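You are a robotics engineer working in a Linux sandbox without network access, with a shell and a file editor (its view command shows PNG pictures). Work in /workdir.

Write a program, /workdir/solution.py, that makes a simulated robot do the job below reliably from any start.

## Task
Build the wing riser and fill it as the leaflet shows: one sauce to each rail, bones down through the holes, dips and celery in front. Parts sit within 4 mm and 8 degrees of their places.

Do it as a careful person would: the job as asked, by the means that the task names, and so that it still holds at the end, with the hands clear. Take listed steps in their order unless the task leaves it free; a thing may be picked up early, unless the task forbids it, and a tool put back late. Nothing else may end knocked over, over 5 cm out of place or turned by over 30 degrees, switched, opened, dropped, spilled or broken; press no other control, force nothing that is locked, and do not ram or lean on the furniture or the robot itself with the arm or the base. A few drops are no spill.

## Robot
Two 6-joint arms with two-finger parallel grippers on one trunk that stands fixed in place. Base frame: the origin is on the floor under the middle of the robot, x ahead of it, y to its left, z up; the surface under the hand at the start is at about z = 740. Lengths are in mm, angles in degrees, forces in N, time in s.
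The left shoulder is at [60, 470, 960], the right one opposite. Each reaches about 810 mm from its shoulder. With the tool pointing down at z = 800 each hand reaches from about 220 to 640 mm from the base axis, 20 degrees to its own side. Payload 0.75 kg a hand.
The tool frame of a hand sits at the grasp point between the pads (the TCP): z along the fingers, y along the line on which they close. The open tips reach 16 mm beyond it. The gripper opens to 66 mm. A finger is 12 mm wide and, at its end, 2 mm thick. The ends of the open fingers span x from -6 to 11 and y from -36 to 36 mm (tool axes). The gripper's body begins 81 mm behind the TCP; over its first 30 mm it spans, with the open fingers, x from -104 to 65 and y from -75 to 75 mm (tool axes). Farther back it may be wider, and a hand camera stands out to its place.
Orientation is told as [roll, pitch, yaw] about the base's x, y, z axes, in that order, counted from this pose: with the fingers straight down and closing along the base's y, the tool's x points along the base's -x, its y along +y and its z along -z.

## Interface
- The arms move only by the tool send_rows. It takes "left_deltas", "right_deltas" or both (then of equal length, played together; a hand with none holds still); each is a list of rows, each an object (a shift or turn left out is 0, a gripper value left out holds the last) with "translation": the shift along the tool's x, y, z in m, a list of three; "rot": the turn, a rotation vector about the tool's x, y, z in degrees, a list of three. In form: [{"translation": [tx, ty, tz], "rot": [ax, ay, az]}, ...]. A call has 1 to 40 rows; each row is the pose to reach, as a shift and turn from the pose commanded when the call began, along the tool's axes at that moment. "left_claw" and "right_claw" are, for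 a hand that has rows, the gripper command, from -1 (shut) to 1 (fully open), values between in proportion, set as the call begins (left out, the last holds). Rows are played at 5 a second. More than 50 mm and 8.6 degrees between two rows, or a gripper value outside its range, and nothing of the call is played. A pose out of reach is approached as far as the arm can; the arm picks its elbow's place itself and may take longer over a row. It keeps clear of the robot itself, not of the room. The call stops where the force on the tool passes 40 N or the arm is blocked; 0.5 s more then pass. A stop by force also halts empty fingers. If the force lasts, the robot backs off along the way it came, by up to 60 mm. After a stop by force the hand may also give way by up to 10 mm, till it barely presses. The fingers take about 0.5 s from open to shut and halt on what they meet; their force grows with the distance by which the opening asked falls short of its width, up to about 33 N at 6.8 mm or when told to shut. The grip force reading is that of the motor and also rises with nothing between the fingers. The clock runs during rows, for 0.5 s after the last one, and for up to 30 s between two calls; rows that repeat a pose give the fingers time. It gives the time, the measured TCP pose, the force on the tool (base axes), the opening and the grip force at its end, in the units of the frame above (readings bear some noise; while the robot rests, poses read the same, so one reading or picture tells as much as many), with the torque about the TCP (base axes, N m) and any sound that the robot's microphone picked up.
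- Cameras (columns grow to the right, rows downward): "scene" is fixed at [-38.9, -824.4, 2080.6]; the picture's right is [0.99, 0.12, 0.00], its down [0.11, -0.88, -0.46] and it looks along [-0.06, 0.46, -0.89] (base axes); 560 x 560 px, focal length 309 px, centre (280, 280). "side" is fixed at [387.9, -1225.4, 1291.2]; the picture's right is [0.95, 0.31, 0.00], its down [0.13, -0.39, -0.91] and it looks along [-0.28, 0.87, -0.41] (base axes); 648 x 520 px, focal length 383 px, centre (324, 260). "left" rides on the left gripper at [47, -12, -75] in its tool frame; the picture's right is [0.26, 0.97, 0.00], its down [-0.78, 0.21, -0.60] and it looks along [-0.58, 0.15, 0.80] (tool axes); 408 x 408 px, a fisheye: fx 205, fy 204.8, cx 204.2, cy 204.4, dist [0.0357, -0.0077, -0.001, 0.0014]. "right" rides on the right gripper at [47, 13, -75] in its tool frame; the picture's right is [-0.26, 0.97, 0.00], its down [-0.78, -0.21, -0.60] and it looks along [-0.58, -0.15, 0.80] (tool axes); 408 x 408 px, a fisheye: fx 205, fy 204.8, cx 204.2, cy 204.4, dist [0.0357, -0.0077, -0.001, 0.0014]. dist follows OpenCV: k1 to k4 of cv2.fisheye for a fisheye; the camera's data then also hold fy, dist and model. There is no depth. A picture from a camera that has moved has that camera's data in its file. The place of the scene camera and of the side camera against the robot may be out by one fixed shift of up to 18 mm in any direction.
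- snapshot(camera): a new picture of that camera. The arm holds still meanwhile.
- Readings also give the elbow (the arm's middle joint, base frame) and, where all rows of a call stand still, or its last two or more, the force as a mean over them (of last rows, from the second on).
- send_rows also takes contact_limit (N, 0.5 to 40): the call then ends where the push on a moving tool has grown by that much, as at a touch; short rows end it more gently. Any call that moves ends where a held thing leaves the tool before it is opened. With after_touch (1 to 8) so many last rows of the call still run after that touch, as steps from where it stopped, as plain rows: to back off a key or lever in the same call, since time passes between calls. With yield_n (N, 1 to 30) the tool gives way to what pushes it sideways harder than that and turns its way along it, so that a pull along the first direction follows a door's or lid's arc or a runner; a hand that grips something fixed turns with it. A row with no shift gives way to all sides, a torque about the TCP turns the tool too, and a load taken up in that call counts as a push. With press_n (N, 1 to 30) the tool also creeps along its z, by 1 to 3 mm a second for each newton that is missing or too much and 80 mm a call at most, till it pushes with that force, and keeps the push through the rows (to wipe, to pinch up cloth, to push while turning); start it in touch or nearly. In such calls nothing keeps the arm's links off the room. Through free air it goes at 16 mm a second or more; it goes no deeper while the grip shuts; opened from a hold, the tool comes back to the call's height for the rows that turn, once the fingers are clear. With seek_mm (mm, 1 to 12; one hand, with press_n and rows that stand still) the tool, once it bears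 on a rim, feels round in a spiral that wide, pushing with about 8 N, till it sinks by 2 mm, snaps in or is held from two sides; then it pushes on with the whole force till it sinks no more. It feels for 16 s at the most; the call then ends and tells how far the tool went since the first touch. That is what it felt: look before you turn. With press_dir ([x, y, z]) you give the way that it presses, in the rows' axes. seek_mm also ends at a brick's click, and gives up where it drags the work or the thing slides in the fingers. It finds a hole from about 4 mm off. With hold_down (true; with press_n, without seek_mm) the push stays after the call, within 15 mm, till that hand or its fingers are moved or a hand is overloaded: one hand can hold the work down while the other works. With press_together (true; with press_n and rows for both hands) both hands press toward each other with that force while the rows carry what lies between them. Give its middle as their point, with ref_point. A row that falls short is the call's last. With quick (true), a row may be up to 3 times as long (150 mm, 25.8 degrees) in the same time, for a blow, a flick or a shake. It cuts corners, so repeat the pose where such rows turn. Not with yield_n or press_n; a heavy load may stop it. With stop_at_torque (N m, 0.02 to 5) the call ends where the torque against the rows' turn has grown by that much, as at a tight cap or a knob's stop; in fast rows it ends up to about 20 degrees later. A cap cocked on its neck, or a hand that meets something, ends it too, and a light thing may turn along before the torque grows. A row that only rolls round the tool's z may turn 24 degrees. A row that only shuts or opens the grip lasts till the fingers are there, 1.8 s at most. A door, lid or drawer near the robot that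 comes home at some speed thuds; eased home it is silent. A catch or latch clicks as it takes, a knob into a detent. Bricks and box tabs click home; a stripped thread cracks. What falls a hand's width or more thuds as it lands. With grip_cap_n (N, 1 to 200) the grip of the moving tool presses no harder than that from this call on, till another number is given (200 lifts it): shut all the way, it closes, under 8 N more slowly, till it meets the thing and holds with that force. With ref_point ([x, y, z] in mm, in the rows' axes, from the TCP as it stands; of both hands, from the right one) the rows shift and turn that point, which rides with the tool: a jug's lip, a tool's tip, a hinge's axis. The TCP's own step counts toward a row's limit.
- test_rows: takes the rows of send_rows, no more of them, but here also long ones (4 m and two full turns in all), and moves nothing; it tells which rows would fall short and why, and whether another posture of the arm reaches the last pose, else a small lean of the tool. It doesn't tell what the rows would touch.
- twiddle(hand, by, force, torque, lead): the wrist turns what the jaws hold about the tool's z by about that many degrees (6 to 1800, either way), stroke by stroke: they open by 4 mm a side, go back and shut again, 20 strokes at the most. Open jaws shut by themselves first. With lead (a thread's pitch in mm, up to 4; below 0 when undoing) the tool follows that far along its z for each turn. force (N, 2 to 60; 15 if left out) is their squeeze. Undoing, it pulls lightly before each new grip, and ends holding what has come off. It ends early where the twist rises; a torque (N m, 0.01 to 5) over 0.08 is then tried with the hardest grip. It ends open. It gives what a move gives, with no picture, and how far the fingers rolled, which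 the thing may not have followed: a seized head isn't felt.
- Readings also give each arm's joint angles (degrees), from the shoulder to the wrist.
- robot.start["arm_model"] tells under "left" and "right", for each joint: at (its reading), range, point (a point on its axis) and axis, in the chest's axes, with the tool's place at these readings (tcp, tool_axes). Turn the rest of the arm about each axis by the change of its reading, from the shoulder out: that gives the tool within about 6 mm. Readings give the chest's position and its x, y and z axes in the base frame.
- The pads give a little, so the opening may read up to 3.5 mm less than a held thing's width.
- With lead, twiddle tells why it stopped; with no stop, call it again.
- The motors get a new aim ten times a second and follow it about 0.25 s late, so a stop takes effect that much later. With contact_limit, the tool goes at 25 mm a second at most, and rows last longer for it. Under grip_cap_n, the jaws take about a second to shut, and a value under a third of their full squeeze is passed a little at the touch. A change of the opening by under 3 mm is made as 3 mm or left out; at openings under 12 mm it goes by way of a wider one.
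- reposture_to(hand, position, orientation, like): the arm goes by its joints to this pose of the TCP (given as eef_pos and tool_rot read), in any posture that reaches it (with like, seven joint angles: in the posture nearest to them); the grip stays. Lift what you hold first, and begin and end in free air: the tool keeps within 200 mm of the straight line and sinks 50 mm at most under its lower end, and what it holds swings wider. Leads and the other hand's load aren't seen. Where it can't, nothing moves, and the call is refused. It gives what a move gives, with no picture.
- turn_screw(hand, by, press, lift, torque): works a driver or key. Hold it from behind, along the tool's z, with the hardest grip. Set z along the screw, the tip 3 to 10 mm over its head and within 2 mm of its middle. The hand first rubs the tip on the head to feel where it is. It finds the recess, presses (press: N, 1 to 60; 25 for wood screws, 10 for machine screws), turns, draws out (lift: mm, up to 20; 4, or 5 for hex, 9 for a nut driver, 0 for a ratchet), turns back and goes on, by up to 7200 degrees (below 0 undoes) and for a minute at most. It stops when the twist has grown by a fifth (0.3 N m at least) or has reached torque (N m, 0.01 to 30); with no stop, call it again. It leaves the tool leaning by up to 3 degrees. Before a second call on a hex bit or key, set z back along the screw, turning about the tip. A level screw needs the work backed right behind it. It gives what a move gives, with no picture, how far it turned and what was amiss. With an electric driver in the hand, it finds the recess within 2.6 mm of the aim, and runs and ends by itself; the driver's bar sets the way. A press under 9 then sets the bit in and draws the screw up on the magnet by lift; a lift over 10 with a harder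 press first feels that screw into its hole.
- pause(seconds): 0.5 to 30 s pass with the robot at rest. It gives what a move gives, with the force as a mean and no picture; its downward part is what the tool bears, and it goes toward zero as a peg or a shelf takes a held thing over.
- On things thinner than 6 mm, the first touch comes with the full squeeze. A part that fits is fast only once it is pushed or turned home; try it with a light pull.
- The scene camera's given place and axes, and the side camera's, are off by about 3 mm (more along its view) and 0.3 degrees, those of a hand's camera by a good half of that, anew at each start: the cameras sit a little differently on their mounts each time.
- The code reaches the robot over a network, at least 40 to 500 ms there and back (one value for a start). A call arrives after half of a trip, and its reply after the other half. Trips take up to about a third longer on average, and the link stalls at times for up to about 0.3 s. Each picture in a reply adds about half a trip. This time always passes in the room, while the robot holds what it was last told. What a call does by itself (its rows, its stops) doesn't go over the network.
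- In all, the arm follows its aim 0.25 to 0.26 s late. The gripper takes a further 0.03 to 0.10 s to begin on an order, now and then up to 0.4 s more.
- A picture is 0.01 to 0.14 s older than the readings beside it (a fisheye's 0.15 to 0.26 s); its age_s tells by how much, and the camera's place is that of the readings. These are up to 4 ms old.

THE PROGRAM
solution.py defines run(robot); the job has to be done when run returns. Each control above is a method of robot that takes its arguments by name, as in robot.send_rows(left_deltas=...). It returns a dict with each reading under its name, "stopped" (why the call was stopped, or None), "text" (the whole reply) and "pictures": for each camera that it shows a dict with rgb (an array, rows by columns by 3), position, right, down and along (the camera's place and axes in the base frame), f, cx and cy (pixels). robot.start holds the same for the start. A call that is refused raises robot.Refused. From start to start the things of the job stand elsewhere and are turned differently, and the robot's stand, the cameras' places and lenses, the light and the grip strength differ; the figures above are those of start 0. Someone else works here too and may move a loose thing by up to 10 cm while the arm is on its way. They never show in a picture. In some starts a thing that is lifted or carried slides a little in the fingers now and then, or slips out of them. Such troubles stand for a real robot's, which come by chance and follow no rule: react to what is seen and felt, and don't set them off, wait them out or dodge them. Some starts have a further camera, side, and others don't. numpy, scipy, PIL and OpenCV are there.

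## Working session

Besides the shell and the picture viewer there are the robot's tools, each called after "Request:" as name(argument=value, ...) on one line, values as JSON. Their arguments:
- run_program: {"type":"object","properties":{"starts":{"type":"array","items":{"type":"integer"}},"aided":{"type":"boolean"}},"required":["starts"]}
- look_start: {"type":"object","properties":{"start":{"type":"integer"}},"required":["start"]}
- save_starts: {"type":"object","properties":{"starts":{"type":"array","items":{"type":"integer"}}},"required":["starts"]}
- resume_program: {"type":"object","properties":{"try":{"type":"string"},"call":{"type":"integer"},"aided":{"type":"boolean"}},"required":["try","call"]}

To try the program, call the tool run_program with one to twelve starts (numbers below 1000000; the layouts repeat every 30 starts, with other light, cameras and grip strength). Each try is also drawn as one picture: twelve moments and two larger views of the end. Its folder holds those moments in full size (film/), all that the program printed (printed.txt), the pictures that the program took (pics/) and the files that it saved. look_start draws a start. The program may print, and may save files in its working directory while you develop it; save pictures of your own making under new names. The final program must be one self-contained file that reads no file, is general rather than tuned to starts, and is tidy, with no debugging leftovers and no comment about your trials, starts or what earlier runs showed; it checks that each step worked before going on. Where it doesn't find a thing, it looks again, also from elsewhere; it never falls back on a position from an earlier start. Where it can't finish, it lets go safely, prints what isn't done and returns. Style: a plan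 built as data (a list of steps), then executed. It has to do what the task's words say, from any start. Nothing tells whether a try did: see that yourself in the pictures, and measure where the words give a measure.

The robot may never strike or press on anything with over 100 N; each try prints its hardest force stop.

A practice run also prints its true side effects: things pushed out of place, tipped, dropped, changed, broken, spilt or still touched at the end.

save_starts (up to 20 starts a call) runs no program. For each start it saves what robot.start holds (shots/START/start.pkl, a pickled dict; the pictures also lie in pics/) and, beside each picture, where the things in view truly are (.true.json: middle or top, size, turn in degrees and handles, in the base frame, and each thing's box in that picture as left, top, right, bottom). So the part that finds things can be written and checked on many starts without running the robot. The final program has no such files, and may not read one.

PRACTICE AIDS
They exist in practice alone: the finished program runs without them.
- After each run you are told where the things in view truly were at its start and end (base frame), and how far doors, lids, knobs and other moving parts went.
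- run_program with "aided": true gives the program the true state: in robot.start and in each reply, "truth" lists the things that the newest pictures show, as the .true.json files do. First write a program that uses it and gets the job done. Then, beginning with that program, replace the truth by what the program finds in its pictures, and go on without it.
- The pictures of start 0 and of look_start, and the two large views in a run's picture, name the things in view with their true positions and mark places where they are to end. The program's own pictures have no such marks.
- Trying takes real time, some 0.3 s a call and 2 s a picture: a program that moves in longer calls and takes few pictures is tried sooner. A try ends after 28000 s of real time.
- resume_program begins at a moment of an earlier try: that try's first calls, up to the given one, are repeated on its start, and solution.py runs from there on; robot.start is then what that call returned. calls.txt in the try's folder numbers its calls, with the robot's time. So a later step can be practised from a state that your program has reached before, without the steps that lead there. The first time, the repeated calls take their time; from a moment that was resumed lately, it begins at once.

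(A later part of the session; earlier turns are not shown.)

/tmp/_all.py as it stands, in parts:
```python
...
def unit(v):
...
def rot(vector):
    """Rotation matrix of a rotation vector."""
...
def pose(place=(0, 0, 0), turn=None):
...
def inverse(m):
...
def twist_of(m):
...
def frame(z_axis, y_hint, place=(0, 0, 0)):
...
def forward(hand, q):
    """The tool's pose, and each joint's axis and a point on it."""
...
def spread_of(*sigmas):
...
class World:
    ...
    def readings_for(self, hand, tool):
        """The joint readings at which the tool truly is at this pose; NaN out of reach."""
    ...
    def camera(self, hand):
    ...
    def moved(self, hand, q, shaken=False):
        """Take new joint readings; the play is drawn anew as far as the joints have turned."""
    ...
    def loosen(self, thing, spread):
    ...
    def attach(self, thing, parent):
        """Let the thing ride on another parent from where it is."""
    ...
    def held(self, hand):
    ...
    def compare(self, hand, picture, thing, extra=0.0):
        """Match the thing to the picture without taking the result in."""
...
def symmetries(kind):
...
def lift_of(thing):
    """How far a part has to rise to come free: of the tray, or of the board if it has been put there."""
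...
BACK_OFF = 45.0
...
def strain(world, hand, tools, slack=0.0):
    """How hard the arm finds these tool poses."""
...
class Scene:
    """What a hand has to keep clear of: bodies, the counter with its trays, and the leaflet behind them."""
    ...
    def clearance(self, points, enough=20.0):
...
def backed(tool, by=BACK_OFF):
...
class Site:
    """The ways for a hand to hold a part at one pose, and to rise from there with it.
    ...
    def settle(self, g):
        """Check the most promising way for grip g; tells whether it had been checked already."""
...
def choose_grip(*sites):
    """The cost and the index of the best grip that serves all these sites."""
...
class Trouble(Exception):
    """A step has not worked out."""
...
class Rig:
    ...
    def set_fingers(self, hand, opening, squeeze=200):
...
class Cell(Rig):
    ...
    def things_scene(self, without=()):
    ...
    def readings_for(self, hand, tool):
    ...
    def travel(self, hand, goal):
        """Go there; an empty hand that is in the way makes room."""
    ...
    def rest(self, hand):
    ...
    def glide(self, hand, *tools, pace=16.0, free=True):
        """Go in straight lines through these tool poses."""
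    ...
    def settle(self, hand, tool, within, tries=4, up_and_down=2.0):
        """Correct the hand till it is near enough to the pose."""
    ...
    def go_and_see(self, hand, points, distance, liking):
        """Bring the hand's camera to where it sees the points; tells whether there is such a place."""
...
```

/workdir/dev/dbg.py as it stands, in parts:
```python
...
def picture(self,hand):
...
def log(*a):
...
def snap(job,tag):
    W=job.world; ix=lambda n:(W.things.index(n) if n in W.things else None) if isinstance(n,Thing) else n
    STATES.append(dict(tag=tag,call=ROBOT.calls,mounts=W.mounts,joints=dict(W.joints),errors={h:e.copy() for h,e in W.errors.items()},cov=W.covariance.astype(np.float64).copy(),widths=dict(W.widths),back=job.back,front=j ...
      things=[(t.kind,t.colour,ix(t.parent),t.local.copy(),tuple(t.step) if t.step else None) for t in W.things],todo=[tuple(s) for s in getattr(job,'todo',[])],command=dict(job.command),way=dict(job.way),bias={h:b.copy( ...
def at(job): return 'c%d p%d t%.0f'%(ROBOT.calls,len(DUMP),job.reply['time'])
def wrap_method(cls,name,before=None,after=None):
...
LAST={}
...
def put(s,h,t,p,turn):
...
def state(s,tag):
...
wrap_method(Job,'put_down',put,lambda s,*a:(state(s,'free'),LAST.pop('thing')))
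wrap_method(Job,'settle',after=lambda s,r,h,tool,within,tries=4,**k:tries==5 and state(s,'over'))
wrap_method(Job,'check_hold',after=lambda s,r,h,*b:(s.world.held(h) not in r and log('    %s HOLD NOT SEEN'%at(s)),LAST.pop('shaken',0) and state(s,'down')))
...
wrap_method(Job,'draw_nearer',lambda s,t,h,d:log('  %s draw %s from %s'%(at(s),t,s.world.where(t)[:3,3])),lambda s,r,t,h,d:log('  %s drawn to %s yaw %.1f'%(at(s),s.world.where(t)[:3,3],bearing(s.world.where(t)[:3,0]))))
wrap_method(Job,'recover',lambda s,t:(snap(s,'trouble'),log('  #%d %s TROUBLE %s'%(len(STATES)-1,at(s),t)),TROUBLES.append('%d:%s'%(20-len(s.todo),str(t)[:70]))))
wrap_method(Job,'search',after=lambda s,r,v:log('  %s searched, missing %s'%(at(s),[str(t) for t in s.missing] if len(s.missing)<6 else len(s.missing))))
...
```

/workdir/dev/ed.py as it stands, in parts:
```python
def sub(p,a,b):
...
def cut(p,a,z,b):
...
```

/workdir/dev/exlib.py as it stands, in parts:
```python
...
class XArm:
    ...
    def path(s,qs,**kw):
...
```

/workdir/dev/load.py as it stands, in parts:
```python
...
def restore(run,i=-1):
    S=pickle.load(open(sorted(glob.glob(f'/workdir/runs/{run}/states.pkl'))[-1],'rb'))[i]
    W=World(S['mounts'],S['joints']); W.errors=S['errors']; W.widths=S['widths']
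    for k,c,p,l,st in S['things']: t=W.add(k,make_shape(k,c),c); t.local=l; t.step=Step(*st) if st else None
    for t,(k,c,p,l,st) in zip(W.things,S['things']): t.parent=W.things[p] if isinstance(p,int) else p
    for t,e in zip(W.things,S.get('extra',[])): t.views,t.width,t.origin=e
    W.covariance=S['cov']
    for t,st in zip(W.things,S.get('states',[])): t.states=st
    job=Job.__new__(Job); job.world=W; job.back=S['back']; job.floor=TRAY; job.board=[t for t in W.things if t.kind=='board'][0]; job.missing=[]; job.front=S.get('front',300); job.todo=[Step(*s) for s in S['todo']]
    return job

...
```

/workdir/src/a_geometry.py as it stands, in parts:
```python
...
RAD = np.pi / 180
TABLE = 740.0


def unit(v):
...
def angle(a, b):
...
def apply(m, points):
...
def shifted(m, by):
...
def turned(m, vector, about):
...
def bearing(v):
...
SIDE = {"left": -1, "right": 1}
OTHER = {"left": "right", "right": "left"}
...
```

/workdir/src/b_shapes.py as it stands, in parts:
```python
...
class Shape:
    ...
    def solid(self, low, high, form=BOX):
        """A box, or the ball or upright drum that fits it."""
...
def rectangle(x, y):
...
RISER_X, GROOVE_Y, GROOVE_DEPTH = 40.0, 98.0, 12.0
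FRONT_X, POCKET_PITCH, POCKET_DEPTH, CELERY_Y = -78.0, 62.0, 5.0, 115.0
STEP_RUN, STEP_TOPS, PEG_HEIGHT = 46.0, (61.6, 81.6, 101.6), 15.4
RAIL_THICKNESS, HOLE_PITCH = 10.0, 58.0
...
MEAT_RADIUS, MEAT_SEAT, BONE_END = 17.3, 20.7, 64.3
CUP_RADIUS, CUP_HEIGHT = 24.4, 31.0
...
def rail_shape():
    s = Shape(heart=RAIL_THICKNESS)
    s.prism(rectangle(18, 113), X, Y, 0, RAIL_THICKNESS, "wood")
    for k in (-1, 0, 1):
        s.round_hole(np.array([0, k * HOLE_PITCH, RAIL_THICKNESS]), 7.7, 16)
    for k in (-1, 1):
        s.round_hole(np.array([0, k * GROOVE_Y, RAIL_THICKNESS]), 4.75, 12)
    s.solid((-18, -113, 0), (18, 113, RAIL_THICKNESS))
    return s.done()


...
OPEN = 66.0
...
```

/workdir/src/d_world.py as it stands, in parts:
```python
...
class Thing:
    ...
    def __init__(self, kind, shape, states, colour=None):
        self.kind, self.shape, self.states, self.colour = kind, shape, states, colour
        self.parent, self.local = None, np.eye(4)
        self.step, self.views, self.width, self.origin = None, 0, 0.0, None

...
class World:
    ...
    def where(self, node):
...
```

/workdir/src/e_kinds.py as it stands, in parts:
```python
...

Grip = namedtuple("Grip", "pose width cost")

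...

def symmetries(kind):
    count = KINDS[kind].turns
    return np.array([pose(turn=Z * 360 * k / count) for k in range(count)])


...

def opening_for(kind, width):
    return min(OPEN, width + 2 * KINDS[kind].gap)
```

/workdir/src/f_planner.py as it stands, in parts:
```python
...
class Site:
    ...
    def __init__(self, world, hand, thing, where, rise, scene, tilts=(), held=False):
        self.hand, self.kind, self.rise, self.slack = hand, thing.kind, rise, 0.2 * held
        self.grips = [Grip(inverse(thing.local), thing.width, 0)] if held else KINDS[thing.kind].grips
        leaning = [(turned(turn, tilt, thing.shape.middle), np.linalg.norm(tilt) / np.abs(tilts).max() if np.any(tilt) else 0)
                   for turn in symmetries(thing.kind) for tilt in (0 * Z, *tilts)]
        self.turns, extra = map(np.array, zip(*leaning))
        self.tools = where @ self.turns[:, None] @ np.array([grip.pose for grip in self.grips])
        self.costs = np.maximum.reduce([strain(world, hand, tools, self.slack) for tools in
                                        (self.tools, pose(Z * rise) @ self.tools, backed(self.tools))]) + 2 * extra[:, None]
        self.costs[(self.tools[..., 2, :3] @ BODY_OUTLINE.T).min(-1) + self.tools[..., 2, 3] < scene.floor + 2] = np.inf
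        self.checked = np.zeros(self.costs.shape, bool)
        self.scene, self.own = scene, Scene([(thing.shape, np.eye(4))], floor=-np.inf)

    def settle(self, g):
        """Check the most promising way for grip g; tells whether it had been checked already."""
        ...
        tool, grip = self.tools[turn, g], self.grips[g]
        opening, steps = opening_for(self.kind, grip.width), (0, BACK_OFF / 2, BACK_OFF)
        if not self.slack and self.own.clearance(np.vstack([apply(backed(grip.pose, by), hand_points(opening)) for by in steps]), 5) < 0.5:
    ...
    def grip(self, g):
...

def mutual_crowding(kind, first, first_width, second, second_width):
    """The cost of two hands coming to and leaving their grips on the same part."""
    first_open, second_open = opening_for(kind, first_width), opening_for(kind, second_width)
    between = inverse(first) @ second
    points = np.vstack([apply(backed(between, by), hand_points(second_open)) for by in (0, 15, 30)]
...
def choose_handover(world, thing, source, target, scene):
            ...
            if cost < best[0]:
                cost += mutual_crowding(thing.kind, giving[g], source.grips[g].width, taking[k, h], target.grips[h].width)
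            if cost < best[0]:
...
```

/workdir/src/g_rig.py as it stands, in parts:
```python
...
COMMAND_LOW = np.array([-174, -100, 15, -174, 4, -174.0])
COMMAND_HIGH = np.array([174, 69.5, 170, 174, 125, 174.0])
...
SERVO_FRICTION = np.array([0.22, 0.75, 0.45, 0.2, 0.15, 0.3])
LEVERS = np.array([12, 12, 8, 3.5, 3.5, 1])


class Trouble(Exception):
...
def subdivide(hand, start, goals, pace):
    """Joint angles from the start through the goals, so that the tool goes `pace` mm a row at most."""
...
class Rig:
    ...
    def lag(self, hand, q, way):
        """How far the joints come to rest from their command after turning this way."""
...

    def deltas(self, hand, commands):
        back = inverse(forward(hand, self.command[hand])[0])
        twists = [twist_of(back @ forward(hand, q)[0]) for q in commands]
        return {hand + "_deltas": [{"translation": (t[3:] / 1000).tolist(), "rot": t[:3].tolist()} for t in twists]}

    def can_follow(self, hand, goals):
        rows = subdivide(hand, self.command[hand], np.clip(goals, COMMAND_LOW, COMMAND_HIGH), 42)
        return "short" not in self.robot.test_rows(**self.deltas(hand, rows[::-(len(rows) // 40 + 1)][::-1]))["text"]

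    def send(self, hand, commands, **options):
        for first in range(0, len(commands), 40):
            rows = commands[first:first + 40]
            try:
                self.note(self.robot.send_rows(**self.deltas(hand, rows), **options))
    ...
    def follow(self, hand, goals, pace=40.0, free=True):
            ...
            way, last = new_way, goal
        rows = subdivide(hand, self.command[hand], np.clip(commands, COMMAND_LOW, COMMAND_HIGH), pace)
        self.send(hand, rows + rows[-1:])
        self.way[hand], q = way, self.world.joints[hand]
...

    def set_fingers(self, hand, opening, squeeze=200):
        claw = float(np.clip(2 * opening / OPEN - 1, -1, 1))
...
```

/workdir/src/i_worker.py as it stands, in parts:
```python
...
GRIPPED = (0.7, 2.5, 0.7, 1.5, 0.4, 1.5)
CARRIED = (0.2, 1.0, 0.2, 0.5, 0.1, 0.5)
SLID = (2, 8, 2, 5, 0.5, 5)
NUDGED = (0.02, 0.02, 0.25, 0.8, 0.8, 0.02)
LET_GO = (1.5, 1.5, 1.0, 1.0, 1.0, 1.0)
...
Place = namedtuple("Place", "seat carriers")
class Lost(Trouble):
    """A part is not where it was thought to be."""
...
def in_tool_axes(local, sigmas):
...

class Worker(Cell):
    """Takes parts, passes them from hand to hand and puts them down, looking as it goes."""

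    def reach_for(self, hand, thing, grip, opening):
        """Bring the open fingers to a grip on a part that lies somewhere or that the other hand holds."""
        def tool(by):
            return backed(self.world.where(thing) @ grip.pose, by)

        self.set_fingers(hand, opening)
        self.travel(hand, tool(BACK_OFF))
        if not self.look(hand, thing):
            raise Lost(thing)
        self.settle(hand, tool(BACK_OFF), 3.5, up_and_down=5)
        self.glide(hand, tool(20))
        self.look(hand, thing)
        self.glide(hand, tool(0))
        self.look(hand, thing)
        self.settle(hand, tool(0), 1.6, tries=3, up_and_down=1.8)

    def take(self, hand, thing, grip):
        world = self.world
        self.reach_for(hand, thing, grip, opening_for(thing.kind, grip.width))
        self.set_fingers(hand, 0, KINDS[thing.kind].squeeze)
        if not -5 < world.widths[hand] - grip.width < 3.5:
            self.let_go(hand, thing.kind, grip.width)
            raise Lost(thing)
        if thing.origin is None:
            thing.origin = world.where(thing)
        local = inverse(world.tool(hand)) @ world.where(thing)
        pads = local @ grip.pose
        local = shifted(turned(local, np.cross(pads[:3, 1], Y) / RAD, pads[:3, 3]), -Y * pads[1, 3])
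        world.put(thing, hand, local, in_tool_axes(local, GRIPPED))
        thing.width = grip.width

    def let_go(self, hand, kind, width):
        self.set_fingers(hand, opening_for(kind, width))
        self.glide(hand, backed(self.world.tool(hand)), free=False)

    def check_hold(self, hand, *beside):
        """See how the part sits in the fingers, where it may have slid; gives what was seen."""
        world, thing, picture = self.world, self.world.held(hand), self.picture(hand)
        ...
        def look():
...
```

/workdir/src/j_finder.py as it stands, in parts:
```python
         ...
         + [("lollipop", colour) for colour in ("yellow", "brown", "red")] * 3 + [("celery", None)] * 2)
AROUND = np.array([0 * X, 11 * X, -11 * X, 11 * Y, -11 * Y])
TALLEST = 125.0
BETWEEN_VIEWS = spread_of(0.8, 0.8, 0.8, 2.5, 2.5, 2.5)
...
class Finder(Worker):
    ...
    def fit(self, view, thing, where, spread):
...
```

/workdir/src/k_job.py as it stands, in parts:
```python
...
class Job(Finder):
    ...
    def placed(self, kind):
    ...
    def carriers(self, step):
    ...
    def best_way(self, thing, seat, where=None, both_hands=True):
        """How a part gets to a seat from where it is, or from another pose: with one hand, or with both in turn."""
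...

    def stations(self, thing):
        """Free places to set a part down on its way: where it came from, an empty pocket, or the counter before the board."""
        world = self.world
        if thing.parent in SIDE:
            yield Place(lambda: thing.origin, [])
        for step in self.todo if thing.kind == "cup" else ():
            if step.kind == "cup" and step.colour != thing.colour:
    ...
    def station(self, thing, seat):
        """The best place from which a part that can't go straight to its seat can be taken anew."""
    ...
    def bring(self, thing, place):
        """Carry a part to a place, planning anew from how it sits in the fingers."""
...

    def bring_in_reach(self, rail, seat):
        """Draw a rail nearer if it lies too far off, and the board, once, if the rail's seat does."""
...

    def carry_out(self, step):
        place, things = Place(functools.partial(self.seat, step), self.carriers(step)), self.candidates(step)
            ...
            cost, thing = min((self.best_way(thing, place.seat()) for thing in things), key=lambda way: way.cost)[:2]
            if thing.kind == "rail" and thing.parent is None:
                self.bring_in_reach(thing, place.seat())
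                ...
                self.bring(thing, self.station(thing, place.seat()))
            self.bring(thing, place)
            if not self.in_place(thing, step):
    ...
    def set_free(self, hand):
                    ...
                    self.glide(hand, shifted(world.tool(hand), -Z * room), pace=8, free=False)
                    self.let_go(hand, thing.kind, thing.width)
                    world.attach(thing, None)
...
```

```bash
cd /workdir; cat > /tmp/a.py <<'EOF'
import pickle,numpy as np,sys
np.set_printoptions(precision=2,suppress=True,linewidth=170,floatmode='fixed',sign=' ')
for r in sys.argv[1:]:
    L=pickle.load(open(f'runs/{r}/log.pkl','rb'))
    for i,(h,spot,tag,z,c,q,e,d) in enumerate(L[:57*2]):
        if i%57 in range(16,24) or i%57 in range(34,39) or i%57>=49: continue
        t=np.cross([0,0,1],d)
        print(h[0],'%-6s %3d'%(tag,z),'rad %5.1f tan %5.1f dz %5.1f'%(e@d,e@t,e[2]-z),q-c)
EOF
python3 /tmp/a.py 017_start30
```

```text
l up      22 rad  -4.4 tan  -1.1 dz -22.0 [-0.14  2.22  0.98 -0.11  0.08 -0.15]
l run      0 rad   0.2 tan  -0.9 dz  -0.9 [-0.20  0.72  0.14  0.05  0.27 -0.28]
l s2      -2 rad   0.9 tan  -1.0 dz   1.3 [-0.18  0.60 -0.02 -0.04  0.33 -0.17]
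l s2      -4 rad   0.4 tan  -1.1 dz   1.3 [-0.15  0.50  0.15 -0.06  0.26 -0.13]
l s2      -6 rad   0.3 tan  -1.4 dz   1.5 [-0.13  0.47  0.17 -0.08  0.27 -0.09]
l s2      -8 rad   0.1 tan  -1.1 dz   1.7 [-0.15  0.42  0.22 -0.06  0.27 -0.13]
l s2     -10 rad   0.2 tan  -1.4 dz   1.0 [-0.11  0.54  0.12 -0.13  0.35 -0.05]
l s2     -12 rad   0.7 tan  -1.2 dz   1.4 [-0.13  0.60 -0.08 -0.12  0.49 -0.08]
l up      22 rad  -5.4 tan  -1.5 dz -20.4 [-0.10  1.87  1.32 -0.10  0.00 -0.11]
l run      0 rad   0.2 tan  -1.6 dz   2.2 [-0.10  0.39  0.16 -0.09  0.36 -0.06]
l s2      -2 rad   0.2 tan  -1.6 dz   1.6 [-0.10  0.44  0.21 -0.10  0.27 -0.05]
l s2      -4 rad   0.3 tan  -1.5 dz   1.7 [-0.11  0.46  0.15 -0.09  0.30 -0.07]
l s2      -6 rad   0.3 tan  -1.6 dz   1.5 [-0.10  0.47  0.17 -0.10  0.27 -0.05]
l s2      -8 rad   0.0 tan  -1.8 dz   1.7 [-0.08  0.40  0.26 -0.12  0.26 -0.02]
l s2     -10 rad  -0.3 tan  -1.8 dz   2.0 [-0.08  0.32  0.33 -0.12  0.26 -0.02]
l s2     -12 rad   0.1 tan  -2.0 dz   1.2 [-0.05  0.49  0.16 -0.19  0.36  0.05]
l up      22 rad  -5.7 tan  -2.4 dz -22.0 [ 0.00  1.93  1.54 -0.17 -0.27  0.04]
l fast     0 rad  -0.2 tan  -2.4 dz   0.1 [-0.01  0.47  0.46 -0.17 -0.01  0.08]
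l s4      -4 rad   0.1 tan  -2.4 dz   0.5 [-0.03  0.50  0.33 -0.08  0.09 -0.09]
l s4      -8 rad  -0.2 tan  -2.3 dz   0.6 [-0.03  0.43  0.41 -0.16  0.06  0.06]
l s4     -12 rad  -0.2 tan  -2.3 dz   0.8 [-0.04  0.43  0.38 -0.08  0.10 -0.10]
l up      22 rad  -4.6 tan  -2.5 dz -21.4 [ 0.01  2.10  1.12 -0.18 -0.02  0.05]
l fast     0 rad  -0.7 tan  -2.5 dz  -1.7 [-0.01  0.61  0.49 -0.09  0.03 -0.02]
l s4      -4 rad  -0.6 tan  -2.3 dz   0.8 [-0.02  0.35  0.52 -0.16  0.04  0.07]
l s4      -8 rad  -0.5 tan  -2.7 dz   1.0 [ 0.02  0.35  0.49 -0.20  0.08  0.13]
l s4     -12 rad  -0.2 tan  -2.4 dz   0.1 [-0.01  0.47  0.45 -0.18 -0.01  0.09]
l up      22 rad  -5.3 tan  -2.7 dz -23.0 [-0.00  2.09  1.44 -0.03 -0.32 -0.07]
l slow     0 rad  -1.0 tan  -2.6 dz  -2.6 [ 0.00  0.65  0.57 -0.14  0.00  0.02]
l s4slow  -4 rad  -1.2 tan  -2.6 dz  -0.8 [-0.02  0.41  0.70 -0.05 -0.08 -0.03]
l s4slow  -8 rad  -0.7 tan  -2.6 dz   0.2 [ 0.02  0.41  0.51 -0.24  0.09  0.15]
l s4slow -12 rad  -1.2 tan  -2.2 dz  -0.4 [-0.06  0.37  0.68 -0.02 -0.03 -0.08]
l up      22 rad  -5.1 tan  -2.8 dz -21.7 [ 0.03  1.98  1.41 -0.16 -0.30  0.07]
l slow     0 rad  -0.6 tan  -2.6 dz  -0.9 [-0.01  0.57  0.40 -0.09  0.16 -0.00]
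l s4slow  -4 rad  -0.4 tan  -2.7 dz   0.5 [ 0.02  0.41  0.48 -0.20  0.02  0.13]
l s4slow  -8 rad  -0.0 tan  -2.8 dz  -0.7 [ 0.00  0.62  0.30 -0.07  0.11  0.00]
l s4slow -12 rad  -0.9 tan  -2.4 dz  -0.3 [-0.00  0.41  0.61 -0.23 -0.01  0.12]
r s2      -4 rad   0.8 tan  -0.5 dz  -0.7 [ 0.15  0.61  0.09  0.23  0.45 -0.40]
r s2      -6 rad   0.6 tan  -0.5 dz  -2.3 [ 0.16  0.80 -0.07  0.13  0.73 -0.24]
r s2      -8 rad   1.4 tan  -0.5 dz  -0.8 [ 0.18  0.75 -0.14  0.02  0.53 -0.12]
r s2     -10 rad   1.8 tan  -0.7 dz  -0.0 [ 0.16  0.75 -0.25  0.00  0.55 -0.14]
r s2     -12 rad   1.5 tan  -0.7 dz   0.4 [ 0.16  0.64 -0.15 -0.01  0.56 -0.13]
r up      22 rad  -3.3 tan  -0.7 dz -24.9 [ 0.16  2.15  1.10  0.05  0.19 -0.16]
r run      0 rad   0.1 tan  -0.8 dz  -2.8 [ 0.16  0.69  0.26 -0.08  0.40 -0.01]
r s2      -2 rad   0.4 tan  -1.0 dz  -0.7 [ 0.14  0.57  0.12 -0.04  0.55 -0.00]
r s2      -4 rad   0.1 tan  -1.0 dz   0.1 [ 0.15  0.42  0.26 -0.10  0.46  0.04]
r s2      -6 rad   0.2 tan  -1.0 dz  -0.7 [ 0.13  0.56  0.09  0.04  0.69 -0.06]
r s2      -8 rad   0.7 tan  -1.1 dz  -0.3 [ 0.13  0.60 -0.02 -0.02  0.66 -0.02]
r s2     -10 rad   1.0 tan  -1.0 dz   0.3 [ 0.13  0.57 -0.03 -0.01  0.59  0.02]
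r s2     -12 rad   1.0 tan  -1.2 dz   0.6 [ 0.12  0.52  0.04 -0.05  0.47  0.03]
r up      22 rad  -4.1 tan  -0.9 dz -24.6 [ 0.16  1.96  1.37 -0.10  0.11  0.04]
r run      0 rad   0.5 tan  -1.2 dz  -0.9 [ 0.12  0.60  0.10  0.00  0.54 -0.05]
r s2      -2 rad   0.6 tan  -1.4 dz   0.2 [ 0.09  0.53  0.01  0.12  0.68 -0.11]
r s4      -8 rad   0.7 tan  -1.7 dz   0.4 [ 0.08  0.51  0.06 -0.10  0.56  0.13]
r s4     -12 rad   1.2 tan  -1.7 dz   1.4 [ 0.10  0.51 -0.11 -0.18  0.62  0.20]
r up      22 rad  -3.7 tan  -1.6 dz -25.2 [ 0.10  2.12  1.16 -0.10  0.25  0.09]
r fast     0 rad   0.7 tan  -2.0 dz  -1.5 [ 0.05  0.69  0.07 -0.05  0.49  0.02]
r s4      -4 rad   0.5 tan  -1.8 dz  -0.2 [ 0.07  0.51  0.17 -0.07  0.44  0.10]
r s4      -8 rad   1.1 tan  -1.8 dz  -0.3 [ 0.08  0.62  0.06 -0.14  0.36  0.15]
r s4     -12 rad   0.6 tan  -1.9 dz  -0.4 [ 0.07  0.53  0.23 -0.13  0.27  0.13]
r up      22 rad  -4.2 tan  -1.7 dz -24.5 [ 0.09  1.92  1.44 -0.07  0.06  0.11]
r fast     0 rad  -0.2 tan  -1.7 dz  -1.6 [ 0.07  0.50  0.44  0.04  0.26  0.09]
r s4      -4 rad  -0.1 tan  -1.4 dz  -0.8 [ 0.09  0.43  0.48  0.08  0.15  0.19]
r s4slow  -8 rad   0.8 tan  -2.1 dz  -0.1 [ 0.04  0.53  0.18 -0.01  0.30  0.08]
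r s4slow -12 rad   0.7 tan  -2.1 dz   0.4 [ 0.03  0.48  0.17 -0.00  0.36  0.06]
r up      22 rad  -4.2 tan  -2.0 dz -25.3 [ 0.05  2.01  1.39  0.03  0.12  0.01]
r slow     0 rad  -0.5 tan  -2.0 dz  -3.0 [ 0.03  0.58  0.53  0.10  0.21 -0.04]
r s4slow  -4 rad  -0.4 tan  -2.0 dz   0.0 [ 0.04  0.33  0.48  0.05  0.30  0.04]
r s4slow  -8 rad   0.6 tan  -2.0 dz  -0.4 [ 0.04  0.54  0.18  0.04  0.39  0.05]
r s4slow -12 rad  -0.4 tan  -2.1 dz  -0.3 [ 0.03  0.34  0.52  0.06  0.25  0.03]
r up      22 rad  -4.2 tan  -1.7 dz -25.0 [ 0.02  1.97  1.44  0.40  0.04 -0.19]
r slow     0 rad   0.3 tan  -2.3 dz  -1.3 [ 0.02  0.59  0.19  0.01  0.45 -0.06]
r s4slow  -4 rad   0.2 tan  -2.3 dz  -1.1 [ 0.02  0.52  0.33 -0.06  0.29 -0.02]
```

```bash
cd /workdir; ls runs/016_start30; cp -r src /tmp/src_016; cat > /tmp/e.py <<'EOF'
import sys; sys.path.insert(0,'/workdir/dev')
from ed import *
# ---- rig
cut('g_rig.py','    def deltas(','    def can_follow','''    def deltas(self, hand, commands):
        back, turn, rows = inverse(forward(hand, self.command[hand])[0]), np.zeros(3), []
        for q in commands:
            twist = twist_of(back @ forward(hand, q)[0])
            turn = min(twist[:3], twist[:3] - 360 * unit(twist[:3]), key=lambda other: np.linalg.norm(other - turn))
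            rows.append({"translation": (twist[3:] / 1000).tolist(), "rot": turn.tolist()})
        return {hand + "_deltas": rows}

''')
sub('g_rig.py','''        for first in range(0, len(commands), 40):
            rows = commands[first:first + 40]
''','''        for first in range(0, len(commands), ROWS_A_CALL):
            rows = commands[first:first + ROWS_A_CALL]
''')
sub('g_rig.py','''LEVERS = np.array([12, 12, 8, 3.5, 3.5, 1])
''','''LEVERS = np.array([12, 12, 8, 3.5, 3.5, 1])
ROWS_A_CALL = 23
''')
cut('g_rig.py','''        rows = subdivide(hand, self.command[hand], np.clip(commands, COMMAND_LOW, COMMAND_HIGH), pace)
        self.send''','    def set_fingers','''        self.play(hand, commands, pace)
        self.way[hand] = way
        self.learn(hand, 0.25 * free * (np.abs(last - start) > 0.15))

    def play(self, hand, commands, pace):
        rows = subdivide(hand, self.command[hand], np.clip(commands, COMMAND_LOW, COMMAND_HIGH), pace)
        self.send(hand, rows + rows[-1:])

    def learn(self, hand, gain):
        q, way = self.world.joints[hand], self.way[hand]
        miss = q - self.command[hand] - self.lag(hand, q, way)
        self.bias[hand][(way > 0).astype(int), np.arange(6)] += gain * np.clip(miss, -1, 1)

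    def run_in(self, hand, goal, onward):
        """Go back and come to these joint readings, with each joint turning the way that it will go on from there."""
        way = self.way[hand] = np.where(np.abs(onward) * LEVERS > 1, np.sign(onward), np.where(self.way[hand] < 0, -1, 1))
        back = goal - onward - 0.25 * way
        self.play(hand, [back - self.lag(hand, back, -way)] * 2 + [q - self.lag(hand, q, way) for q in (back, goal)], 8)
        self.learn(hand, 0.7)

    def run_on(self, hand, goals):
        """Go on from a run-in, with the friction as it is."""
        self.play(hand, [q - self.lag(hand, q, self.way[hand]) for q in goals], 4)

''')
# ---- kinds
cut('e_kinds.py','Grip = namedtuple','def symmetries','''Grip = namedtuple("Grip", "pose width opening cost")


def grips(point, closing, width, gap, leans, cost=0.0, touch=(0, 0, 6), lean_cost=0.3):
    """Grips that close along one line and lean about it; `touch` is where the point lies in the tool's frame."""
    for lean, flip in itertools.product(leans, (1, -1)):
        tool = frame(rot(closing * lean) @ -Z, flip * closing, point) @ pose(-np.array(touch))
        yield Grip(tool, width, min(width + 2 * gap, OPEN), cost + lean_cost * (lean / 60) ** 2)


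def pan_grips():
    for y in (-30, -15, 0, 15, 30):
        yield from grips((-62.5, y, 8), X, 3, 9, range(-60, 61, 10), cost=(y / 40) ** 2, touch=11 * Z)


def side_grips():
    spots = [(x, STEP_TOPS[int((x + 69) // STEP_RUN)] - 20) for x in (-54, -36, -10, 10, 36, 54)]
    for x, z in spots + [(-50, 25), (50, 30), (50, 55)]:
        yield from grips((x, 0, z), Y, 9, 8, range(-180, 180, 12), cost=((x - 8) / 90) ** 2, lean_cost=0.05)


def rail_grips():
    """By its edges, or else with a fingertip in each of two neighbouring holes."""
    for y in range(-75, 76, 15):
        yield from grips((0, y, 5), X, 36, 5, range(-72, 73, 6), cost=(y / 80) ** 2, touch=8 * Z)
    for y in (-HOLE_PITCH / 2, HOLE_PITCH / 2):
        yield from grips((0, y, RAIL_THICKNESS), Y, 47, 3, range(-30, 31, 5), cost=1, touch=(3.5, 0, 10), lean_cost=2)


def board_grips():
    """A fingertip in the middle pocket, the other before the board."""
    yield from grips((FRONT_X - 32.5, 0, 0), X, 19.5, 6, range(-30, 31, 5), touch=(3.5, 0, 12.5), lean_cost=6)


def lollipop_grips():
    """By the meat or by the bone."""
    yield from grips((0, 0, 0), Y, 2 * MEAT_RADIUS, 6, range(30, 131, 6), lean_cost=0)
    yield from grips((0, 0, -37), Y, 9, 6, range(60, 151, 10), cost=0.2, touch=10 * Z, lean_cost=0)


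def cup_grips():
    yield from grips((0, 0, 24), Y, 2 * CUP_RADIUS, 6, range(0, 71, 7), touch=4 * Z, lean_cost=0.6)


def celery_grips():
    for x in (-25, -18, -9, 0, 9, 18, 25):
        yield from grips((x, 0, 7), Y, 18, 5, range(-96, 97, 4), cost=(x / 35) ** 2, touch=12 * Z)


# turns: how many turns about z leave it the same; squeeze: grip force; lift: how far it rises to come free;
# feet: its points that enter its place first; entry: how far over its place it is lined up; play: how closely;
# drop: how far over its place it is let go; tilts: turns from which it settles there by itself.
Kind = namedtuple("Kind", "shape grips turns squeeze lift feet entry play drop tilts", defaults=[0, ()])
KINDS = {
    "pan": Kind(pan_shape, list(pan_grips()), 2, 40, 30, [(x, y, 0) for x, y in rectangle(60, 80)], 10, 1.1),
    "side": Kind(side_shape, list(side_grips()), 1, 40, 25, [(x, 0, 0) for x in (-66, -25, 25, 66)], GROOVE_DEPTH + 4, 0.7),
    "rail": Kind(rail_shape, list(rail_grips()), 2, 40, 25, [(0, y, 0) for y in (-98, -50, 50, 98)], PEG_HEIGHT + 4, 1.2,
                 tilts=[Y * a for a in (-6, -3, 3, 6)]),
    "lollipop": Kind(lollipop_shape, list(lollipop_grips()), 36, 4.5, 35, [(0, 0, -BONE_END)], BONE_END - MEAT_SEAT + 5, 1.3),
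    "cup": Kind(cup_shape, list(cup_grips()), 36, 10, 25, [(x, y, 0) for x, y in rectangle(15, 15)], POCKET_DEPTH + 5, 1.1),
    "celery": Kind(celery_shape, list(celery_grips()), 2, 6, 25, [(x, 0, 0) for x in (-30, 30)], POCKET_DEPTH + 6, 1.3,
                   drop=POCKET_DEPTH, tilts=[X * a for a in (-20, -10, 10, 20)]),
}


''')
cut('e_kinds.py','def opening_for',None,'''def held_grip(thing):
    return thing.grip._replace(pose=inverse(thing.local), cost=0)


''')
sub('b_shapes.py','''    s.solid((-18, -113, 0), (18, 113, RAIL_THICKNESS))
''','''    for k in (-1, 1):
        s.solid((k * 7.7, -113, 0), (k * 18, 113, RAIL_THICKNESS))
        s.solid((-18, k * 7.7, 0), (18, k * (HOLE_PITCH - 7.7), RAIL_THICKNESS))
        s.solid((-18, k * (HOLE_PITCH + 7.7), 0), (18, k * 113, RAIL_THICKNESS))
''')
sub('d_world.py','self.step, self.views, self.width, self.origin = None, 0, 0.0, None','self.step, self.views, self.grip, self.origin = None, 0, None, None')
# ---- planner
sub('f_planner.py','[Grip(inverse(thing.local), thing.width, 0)]','[held_grip(thing)]')
sub('f_planner.py','self.hand, self.kind, self.rise, self.slack = hand, thing.kind, rise, 0.2 * held','self.hand, self.rise, self.slack = hand, rise, 0.2 * held')
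sub('f_planner.py','opening, steps = opening_for(self.kind, grip.width), (0','opening, steps = grip.opening, (0')
cut('f_planner.py','def mutual_crowding','    between = ','''def mutual_crowding(first, first_open, second, second_open):
    """The cost of two hands coming to and leaving their grips on the same part."""
''')
sub('f_planner.py','mutual_crowding(thing.kind, giving[g], source.grips[g].width, taking[k, h], target.grips[h].width)','mutual_crowding(giving[g], source.grips[g].opening, taking[k, h], target.grips[h].opening)')
EOF
python3 /tmp/e.py; cat dev/t12.py dev/lay.py; grep -n "truly, at the end" -r runs/016_start30 | cut -c1-600
```

```text
calls.txt
dump.pkl
film
film.png
log.txt
pics
printed.txt
solution.py
states.pkl
# planner feasibility over layouts
from lay import *
import time
def tag(w): return (w.hand[0].upper() if not w.taking else w.hand[0]+OTHER[w.hand][0])+'%.0f'%(w.cost-2*bool(w.taking)) if w.cost<99 else 'XX'
def fake(s):
    W=layout(s); job=Job.__new__(Job); job.world=W; job.board=[t for t in W.things if t.kind=='board'][0]; job.missing=[]; job.floor=TRAY
    job.back=45+max(apply(W.where(t),t.shape.cloud)[:,0].max() for t in W.things); job.front=min(apply(W.where(t),t.shape.cloud)[:,0].min() for t in W.things); job.todo=build_plan(W.where(job.board)); return job
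def put(job,t,P):
    if t.origin is None: t.origin=job.world.where(t)
    t.parent=job.board; t.local=inverse(job.board.local)@P
if __name__=='__main__':
 lo=int(os.environ.get('FROM',0)); hi=int(os.environ.get('TO',20))
 for s in map(int,sys.argv[1:]):
    job=fake(s); W=job.world; t0=time.time(); line=[]
    for i in range(hi):
        step=job.todo[0]; seat=job.seat(step); C=job.candidates(step); t=C[0]; pre=''
        if i>=lo:
            w=min((job.best_way(t,seat) for t in C),key=lambda w:w.cost); t=w.thing
            if t.kind=='rail':
                did=[]
                def draw(u,h,d): u.local[0,3]-=d-5; did.append('<'+u.kind[0])
                job.draw_nearer=draw; job.bring_in_reach(t,seat); pre=''.join(did); seat=job.seat(step); w=job.best_way(t,seat)
            elif np.isinf(w.cost):
                    try: p=job.station(t,seat); pre='[%s %s%s]'%(tag(job.best_way(t,p.seat())),'P' if p.carriers else 'T',p.seat()[:2,3].round()); put(job,t,p.seat()); w=job.best_way(t,seat)
                    except Trouble: pass
            line.append('%-3s'%(pre+tag(w))+('~' if w.turn is not None and w.turn[2,2]<.9999 else '')+(' |' if i in(0,2,5,8,11,14,17) else ''))
        put(job,t,seat); t.step=step; job.todo.pop(0)
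    print('%2d'%s,' '.join(line),'%.0fs'%(time.time()-t0),flush=True)
from load import *
import json
COL={'lemon':'yellow','barbecue':'brown','buffalo':'red'}
def truth_world(T,W=None):
    W=W or World({h:np.eye(4) for h in SIDE},{h:np.array([0,0,90,0,70,0.]) for h in SIDE})
    def add(kind,shape,P,colour=None):
        t=W.add(kind,shape,colour); W.put(t,None,P,spread_of(.3,.3,1,1.5,1.5,.5)); return t
    for t in T:
        n=t['name']; c=np.array(t['centre']); R=rot(Z*(t['yaw']+90))
        if 'board' in n: add('board',board_shape(),pose([*c[:2],760],R))
        elif 'pan' in n: add('pan',pan_shape(),pose([*c[:2],744],R))
        elif 'side' in n: add('side',side_shape(),pose([*c[:2],744],R))
        elif 'rail' in n: add('rail',rail_shape(),pose([*c[:2],752],R))
        else: col=COL[n.split()[0]]; add('lollipop',lollipop_shape(col),pose(c,R@rot(Y*85))@pose(Z*23),col)
    Lp=[t for t in T if 'lolli' in t['name']]; F=pose([*np.mean([t['centre'][:2] for t in Lp],0),744],Z*(np.mean([t['yaw'] for t in Lp])+90))
    for x,col in ((-120,'red'),(-50,'pale'),(20,'green')): add('cup',cup_shape(col),F@pose((x,-135,0)),col)
    for y in (-117,-157): add('celery',celery_shape(),F@pose((106,y,0)))
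    return W
def layout(s): return truth_world(json.load(open(f'/workdir/shots/{s}/pics/000_scene.true.json'))['things'])
def goals():
    G=[('pan',None,pose((RISER_X,0,0)))]
    G+=[('side',None,pose((RISER_X,y,-GROOVE_DEPTH))) for y in (-GROOVE_Y,GROOVE_Y)]
    G+=[('rail',None,pose((RISER_X+(k-1)*STEP_RUN,0,STEP_TOPS[k]-GROOVE_DEPTH))) for k in (0,1,2)]
    G+=[('lollipop',c,pose((RISER_X+(k-1)*STEP_RUN,y*HOLE_PITCH,STEP_TOPS[k]-GROOVE_DEPTH+10+MEAT_SEAT))) for k,c in ((2,'yellow'),(1,'brown'),(0,'red')) for y in (0,1,-1)]
    G+=[('cup',c,pose((FRONT_X,y*POCKET_PITCH,-POCKET_DEPTH))) for y,c in ((1,'pale'),(0,'red'),(-1,'green'))]
    G+=[('celery',None,pose((FRONT_X,y*CELERY_Y,-POCKET_DEPTH))) for y in (1,-1)]
    return G
```

```bash
cd /workdir; cat > /tmp/e.py <<'EOF'
import sys; sys.path.insert(0,'/workdir/dev')
from ed import *
cut('i_worker.py','class Worker',None,'''class Worker(Cell):
    """Takes parts, passes them from hand to hand and puts them down, looking as it goes."""

    def close_on(self, hand, thing, grip, squeeze):
        """Shut the fingers on a thing that lies somewhere or that the other hand holds."""
        def tool(by):
            return backed(self.world.where(thing) @ grip.pose, by)

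        self.set_fingers(hand, grip.opening)
        self.travel(hand, tool(BACK_OFF))
        if not self.look(hand, thing):
            raise Lost(thing)
        self.settle(hand, tool(BACK_OFF), 3.5, up_and_down=5)
        self.glide(hand, tool(20))
        self.look(hand, thing)
        self.settle(hand, tool(20), (grip.opening - grip.width) / 3.5, up_and_down=4)
        self.glide(hand, tool(0))
        self.look(hand, thing)
        self.settle(hand, tool(0), 1.6, tries=3, up_and_down=1.8)
        self.set_fingers(hand, 0, squeeze)
        if not -5 < self.world.widths[hand] - grip.width < 3.5:
            self.let_go(hand, grip)
            raise Lost(thing)

    def take(self, hand, thing, grip):
        world = self.world
        self.close_on(hand, thing, grip, KINDS[thing.kind].squeeze)
        if thing.origin is None:
            thing.origin = world.where(thing)
        local = inverse(world.tool(hand)) @ world.where(thing)
        pads = local @ grip.pose
        local = shifted(turned(local, np.cross(pads[:3, 1], Y) / RAD, pads[:3, 3]), -Y * pads[1, 3])
        world.put(thing, hand, local, in_tool_axes(local, GRIPPED))
        thing.grip = grip

    def let_go(self, hand, grip):
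        self.set_fingers(hand, grip.opening)
        self.glide(hand, backed(self.world.tool(hand)), free=False)

    def check_hold(self, hand, *beside, watcher=None):
        """See how the part sits in the fingers, where it may have slid or swung; gives what was seen."""
        world, thing = self.world, self.world.held(hand)
        pictures = {eye: self.picture(eye) for eye in (hand, watcher) if eye}

        def rate(local, sigmas, handicap):
            thing.local = local
            fits = [world.compare(eye, picture, thing, in_tool_axes(local, sigmas))[0] for eye, picture in pictures.items()]
            return sum(fit.seen * (fit.edges - 0.3 - handicap) * fit.inside for fit in fits), local, sigmas, max(fit.edges for fit in fits)

        before = thing.local
        options = [rate(before, CARRIED, 0), rate(before, SLID, 0.07)]
        if max(option[3] for option in options) < 0.6:
            swung = [rate(turned(before, Y * swing, 8 * Z), SLID, 0.2) for swing in range(-112, 113, 16)]
            options += [option for option in swung if option[3] > 0.65]
        _, thing.local, sigmas, _ = max(options, key=lambda option: option[0])
        world.loosen(thing, in_tool_axes(thing.local, sigmas))
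        seen = [other for eye, picture in pictures.items() for other in self.look(eye, *beside, thing, picture=picture)]
        if thing not in seen and world.widths[hand] < max(thing.grip.width - 5, 0.5):
            raise Lost(thing)
        return seen

    def pick_up(self, hand, thing, grip):
        lift = lift_of(thing)
        self.rest(OTHER[hand])
        self.take(hand, thing, grip)
        self.glide(hand, shifted(self.world.tool(hand), Z * lift), free=False)
        self.check_hold(hand)

    def hand_over(self, giver, thing, grip, meeting_pose):
        given = thing.grip
        self.travel(giver, meeting_pose @ inverse(thing.local))
        self.check_hold(giver)
        self.take(OTHER[giver], thing, grip)
        self.let_go(giver, given)
        self.check_hold(OTHER[giver], watcher=giver)
        self.rest(giver)

    def draw_nearer(self, board, distance):
        """Slide the board toward the robot by its front edge."""
        world, where = self.world, self.world.where(board)
        pull = -where[:3, 0] * distance
        cost, hand, grip = min(((grip.cost + strain(world, hand, np.array([tool, backed(tool), shifted(tool, pull)])).max(), hand, grip)
                                for grip in board_grips() for tool in [where @ grip.pose] for hand in SIDE), key=lambda way: way[0])
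        around = Scene([(t.shape, world.where(t)) for t in world.things if board not in (t, t.parent)], floor=-np.inf)
        if np.isinf(cost) or pull[0] > -0.8 * distance or around.clearance(apply(shifted(where, pull), board.shape.cloud), 4) < 4:
            raise Trouble("the board can't be drawn nearer")
        self.rest(OTHER[hand])
        self.close_on(hand, board, grip, 40)
        board.origin, before = where, world.tool(hand)
        self.glide(hand, shifted(before, pull), pace=4, free=False)
        board.local = shifted(board.local, (world.tool(hand) - before)[:3, 3] * [1, 1, 0])
        world.loosen(board, spread_of(0.02, 0.02, 2, 3, 3, 0.1))
        self.glide(hand, world.tool(hand), free=False)
        self.let_go(hand, grip)
        if not self.look(hand, board):
            raise Lost(board)

    def insert(self, hand, thing, place, turn, watcher):
        """Line the held part up over its seat and lower it, stage by stage; tells whether it is seen to be in."""
        world, kind = self.world, KINDS[thing.kind]

        def readings(height):
            return self.readings_for(hand, shifted(place.seat() @ turn, Z * height) @ inverse(thing.local))

        def stray():
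            """How far the part's feet are off sideways, how high the highest is, and how far the part leans."""
            seen = self.check_hold(hand, *place.carriers, watcher=watcher)
            if place.carriers and not set(place.carriers) & set(seen):
                raise Lost(place.carriers[0])
            where, seat = world.where(thing), place.seat() @ turn
            off = apply(where, kind.feet) - apply(seat, kind.feet)
            return np.hypot(off[:, 0], off[:, 1]).max(), off[:, 2].max(), angle(where[:3, 2], seat[:3, 2])

        stray()
        for k in range(8):
            self.run_in(hand, readings(kind.entry + 3 * (k == 0)), readings(kind.entry) - readings(kind.entry + 10))
            sideways, height, tilt = stray()
            if sideways < kind.play * (1 + k / 12) and height < kind.entry + 6 and tilt < 2:
                break
        for aim in [*np.arange(kind.entry - 10, kind.drop + 3, -13), kind.drop - 2.5]:
            self.run_on(hand, [readings(aim)])
            world.moved(hand, world.joints[hand], shaken=aim < kind.drop)
            world.loosen(self.board, spread_of(*NUDGED))
            sideways, height, tilt = stray()
            if sideways > 3.5 or height > aim + 5.5 or tilt > 5:
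                self.glide(hand, shifted(world.tool(hand), Z * (kind.entry + 12 - height)), free=False)
                return False
        return True

    def put_down(self, hand, thing, place, turn):
        """Bring the held part over its seat, with the other hand's camera looking on, and let go once it is in."""
        world, kind, seat = self.world, KINDS[thing.kind], place.seat()
        self.travel(hand, shifted(seat @ turn, Z * (kind.entry + 14)) @ inverse(thing.local))
        own = unit(seat[:3, 3] - world.camera(hand)[:3, 3])
        sights = (apply(seat, kind.feet)[:, None] + AROUND + Z * (kind.entry - 2)).reshape(-1, 3)
        watcher = OTHER[hand] if self.go_and_see(OTHER[hand], sights, 190, lambda ways: -3 * (ways @ own) ** 2) else None
        if not any(self.insert(hand, thing, place, turn, watcher) for _ in range(4)):
            raise Trouble(f"the {thing} doesn't go into its place")
        self.set_fingers(hand, thing.grip.opening)
        if kind.drop:
            world.put(thing, None, place.seat() @ min(symmetries(thing.kind), key=lambda other: np.abs(other - turn)[:3, :3].sum()),
                      spread_of(4, 2, 2, 1.5, 1.5, 1))
        world.attach(thing, self.board if place.carriers else None)
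        world.loosen(thing, spread_of(*LET_GO))
        self.glide(hand, backed(world.tool(hand)), free=False)
        seen = [other for eye in (hand, watcher) if eye for other in self.look(eye, *place.carriers, thing)]
        self.rest(OTHER[hand])
        if thing not in seen:
            raise Lost(thing)


''')
sub('j_finder.py','AROUND = np.array([0 * X, 11 * X, -11 * X, 11 * Y, -11 * Y])\n','')
sub('a_geometry.py','TABLE = 740.0\n','TABLE = 740.0\nAROUND = np.array([0 * X, 11 * X, -11 * X, 11 * Y, -11 * Y])\n')
cut('k_job.py','    def bring_in_reach','    def carry_out','')
cut('k_job.py','            if thing.kind == "rail" and thing.parent is None:','            self.bring(thing, place)','''            if np.isinf(cost) and self.out_of_reach(thing, place.seat()):
                self.draw_nearer(self.board, 36)
                cost = self.best_way(thing, place.seat()).cost
            if np.isinf(cost):
                self.bring(thing, self.station(thing, place.seat()))
''')
sub('k_job.py','''    def stations(self, thing):
        """Free places to set a part down on its way: where it came from, an empty pocket, or the counter before the board."""
''','''    def out_of_reach(self, thing, seat):
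        """Whether the board has to be drawn nearer for this seat."""
        kind, scene = KINDS[thing.kind], self.things_scene([thing])
        return self.board.origin is None and thing.parent is None and all(
            np.isinf(choose_grip(Site(self.world, hand, thing, seat, kind.entry, scene, kind.tilts))[0]) for hand in SIDE)

    def stations(self, thing):
        """Free places to set a part down on its way: where it or its like came from, an empty pocket, or the counter."""
''')
sub('k_job.py','''        for step in self.todo if thing.kind == "cup" else ():''','''        for other in self.placed(thing.kind):
            yield Place(functools.partial(np.array, other.origin), [])
        for step in self.todo if thing.kind == "cup" else ():''')
sub('k_job.py','self.let_go(hand, thing.kind, thing.width)','self.let_go(hand, thing.grip)')
sub('dev/t12.py','''            if t.kind=='rail':
                did=[]
                def draw(u,h,d): u.local[0,3]-=d-5; did.append('<'+u.kind[0])
                job.draw_nearer=draw; job.bring_in_reach(t,seat); pre=''.join(did); seat=job.seat(step); w=job.best_way(t,seat)
            elif np.isinf(w.cost):''','''            if np.isinf(w.cost) and job.out_of_reach(t,seat):
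                job.board.origin=job.board.local.copy(); job.board.local[0,3]-=31; pre='<b'; seat=job.seat(step); w=job.best_way(t,seat)
            if np.isinf(w.cost):''')
sub('dev/t12.py',"pre='[%s","pre+='[%s")
sub('dev/t12.py',"(pre+tag(w))+","(pre+tag(w)+'h'*(w.grip.width==47))+")
sub('dev/dbg.py','(t.views,t.width,t.origin)','(t.views,t.grip and tuple(t.grip),t.origin)')
sub('dev/load.py','t.views,t.width,t.origin=e','t.views,t.grip,t.origin=e; t.grip=Grip(*t.grip) if isinstance(t.grip,tuple) else Grip(None,t.grip,(t.grip or 0)+12,0)')
cut('dev/dbg.py',"wrap_method(Job,'settle'","wrap_method(Job,'recover'",'''wrap_method(Job,'run_in',after=lambda s,*a:LAST.update(tag='over'))
wrap_method(Job,'run_on',after=lambda s,*a:LAST.update(tag='DOWN'))
wrap_method(Job,'check_hold',after=lambda s,r,h,*b,watcher=None:(r.count(s.world.held(h))<1+bool(watcher) and log('    %s hold seen %d of %d'%(at(s),r.count(s.world.held(h)),1+bool(watcher))),LAST.get('tag') and 'thing' in LAST and state(s,LAST.pop('tag')+' w'*bool(watcher))))
wrap_method(Job,'draw_nearer',lambda s,t,d:log('  %s draw %s from %s'%(at(s),t,s.world.where(t)[:3,3])),lambda s,r,t,d:log('  %s drawn to %s yaw %.1f'%(at(s),s.world.where(t)[:3,3],bearing(s.world.where(t)[:3,0]))))
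''')
EOF
python3 /tmp/e.py; cd dev; (FROM=3 TO=6 python3 t12.py 0 2 4 8 12 13 15 16 > /tmp/o1 & FROM=3 TO=6 python3 t12.py 17 25 27 29 1 11 18 21 > /tmp/o2; wait; cat /tmp/o1 /tmp/o2)
```

```text
 0 L0  L0  L4h~ | 1s
 2 L0  L0  L2h | 0s
 4 L0  L0  lr4 | 1s
 8 L0  L0  L4h~ | 1s
12 L0  L2h <bL3h~ | 0s
13 L0  L2 ~ [L1 T[570. 315.]]L3 | 1s
15 L0  L0  L1h | 0s
16 L0  L0  L1h | 0s
17 L0  L1  [L1 T[570. 365.]]L4~ | 1s
25 L0  L0  L3h~ | 0s
27 L0  L0  L4 ~ | 1s
29 L0  L0  [L1 T[570. 365.]]L3 | 1s
 1 L0  L2 ~ lr4 | 1s
11 L0  L0  L1h | 1s
18 L0  L2  lr4 | 1s
21 L0  L0  L1  | 1s
```

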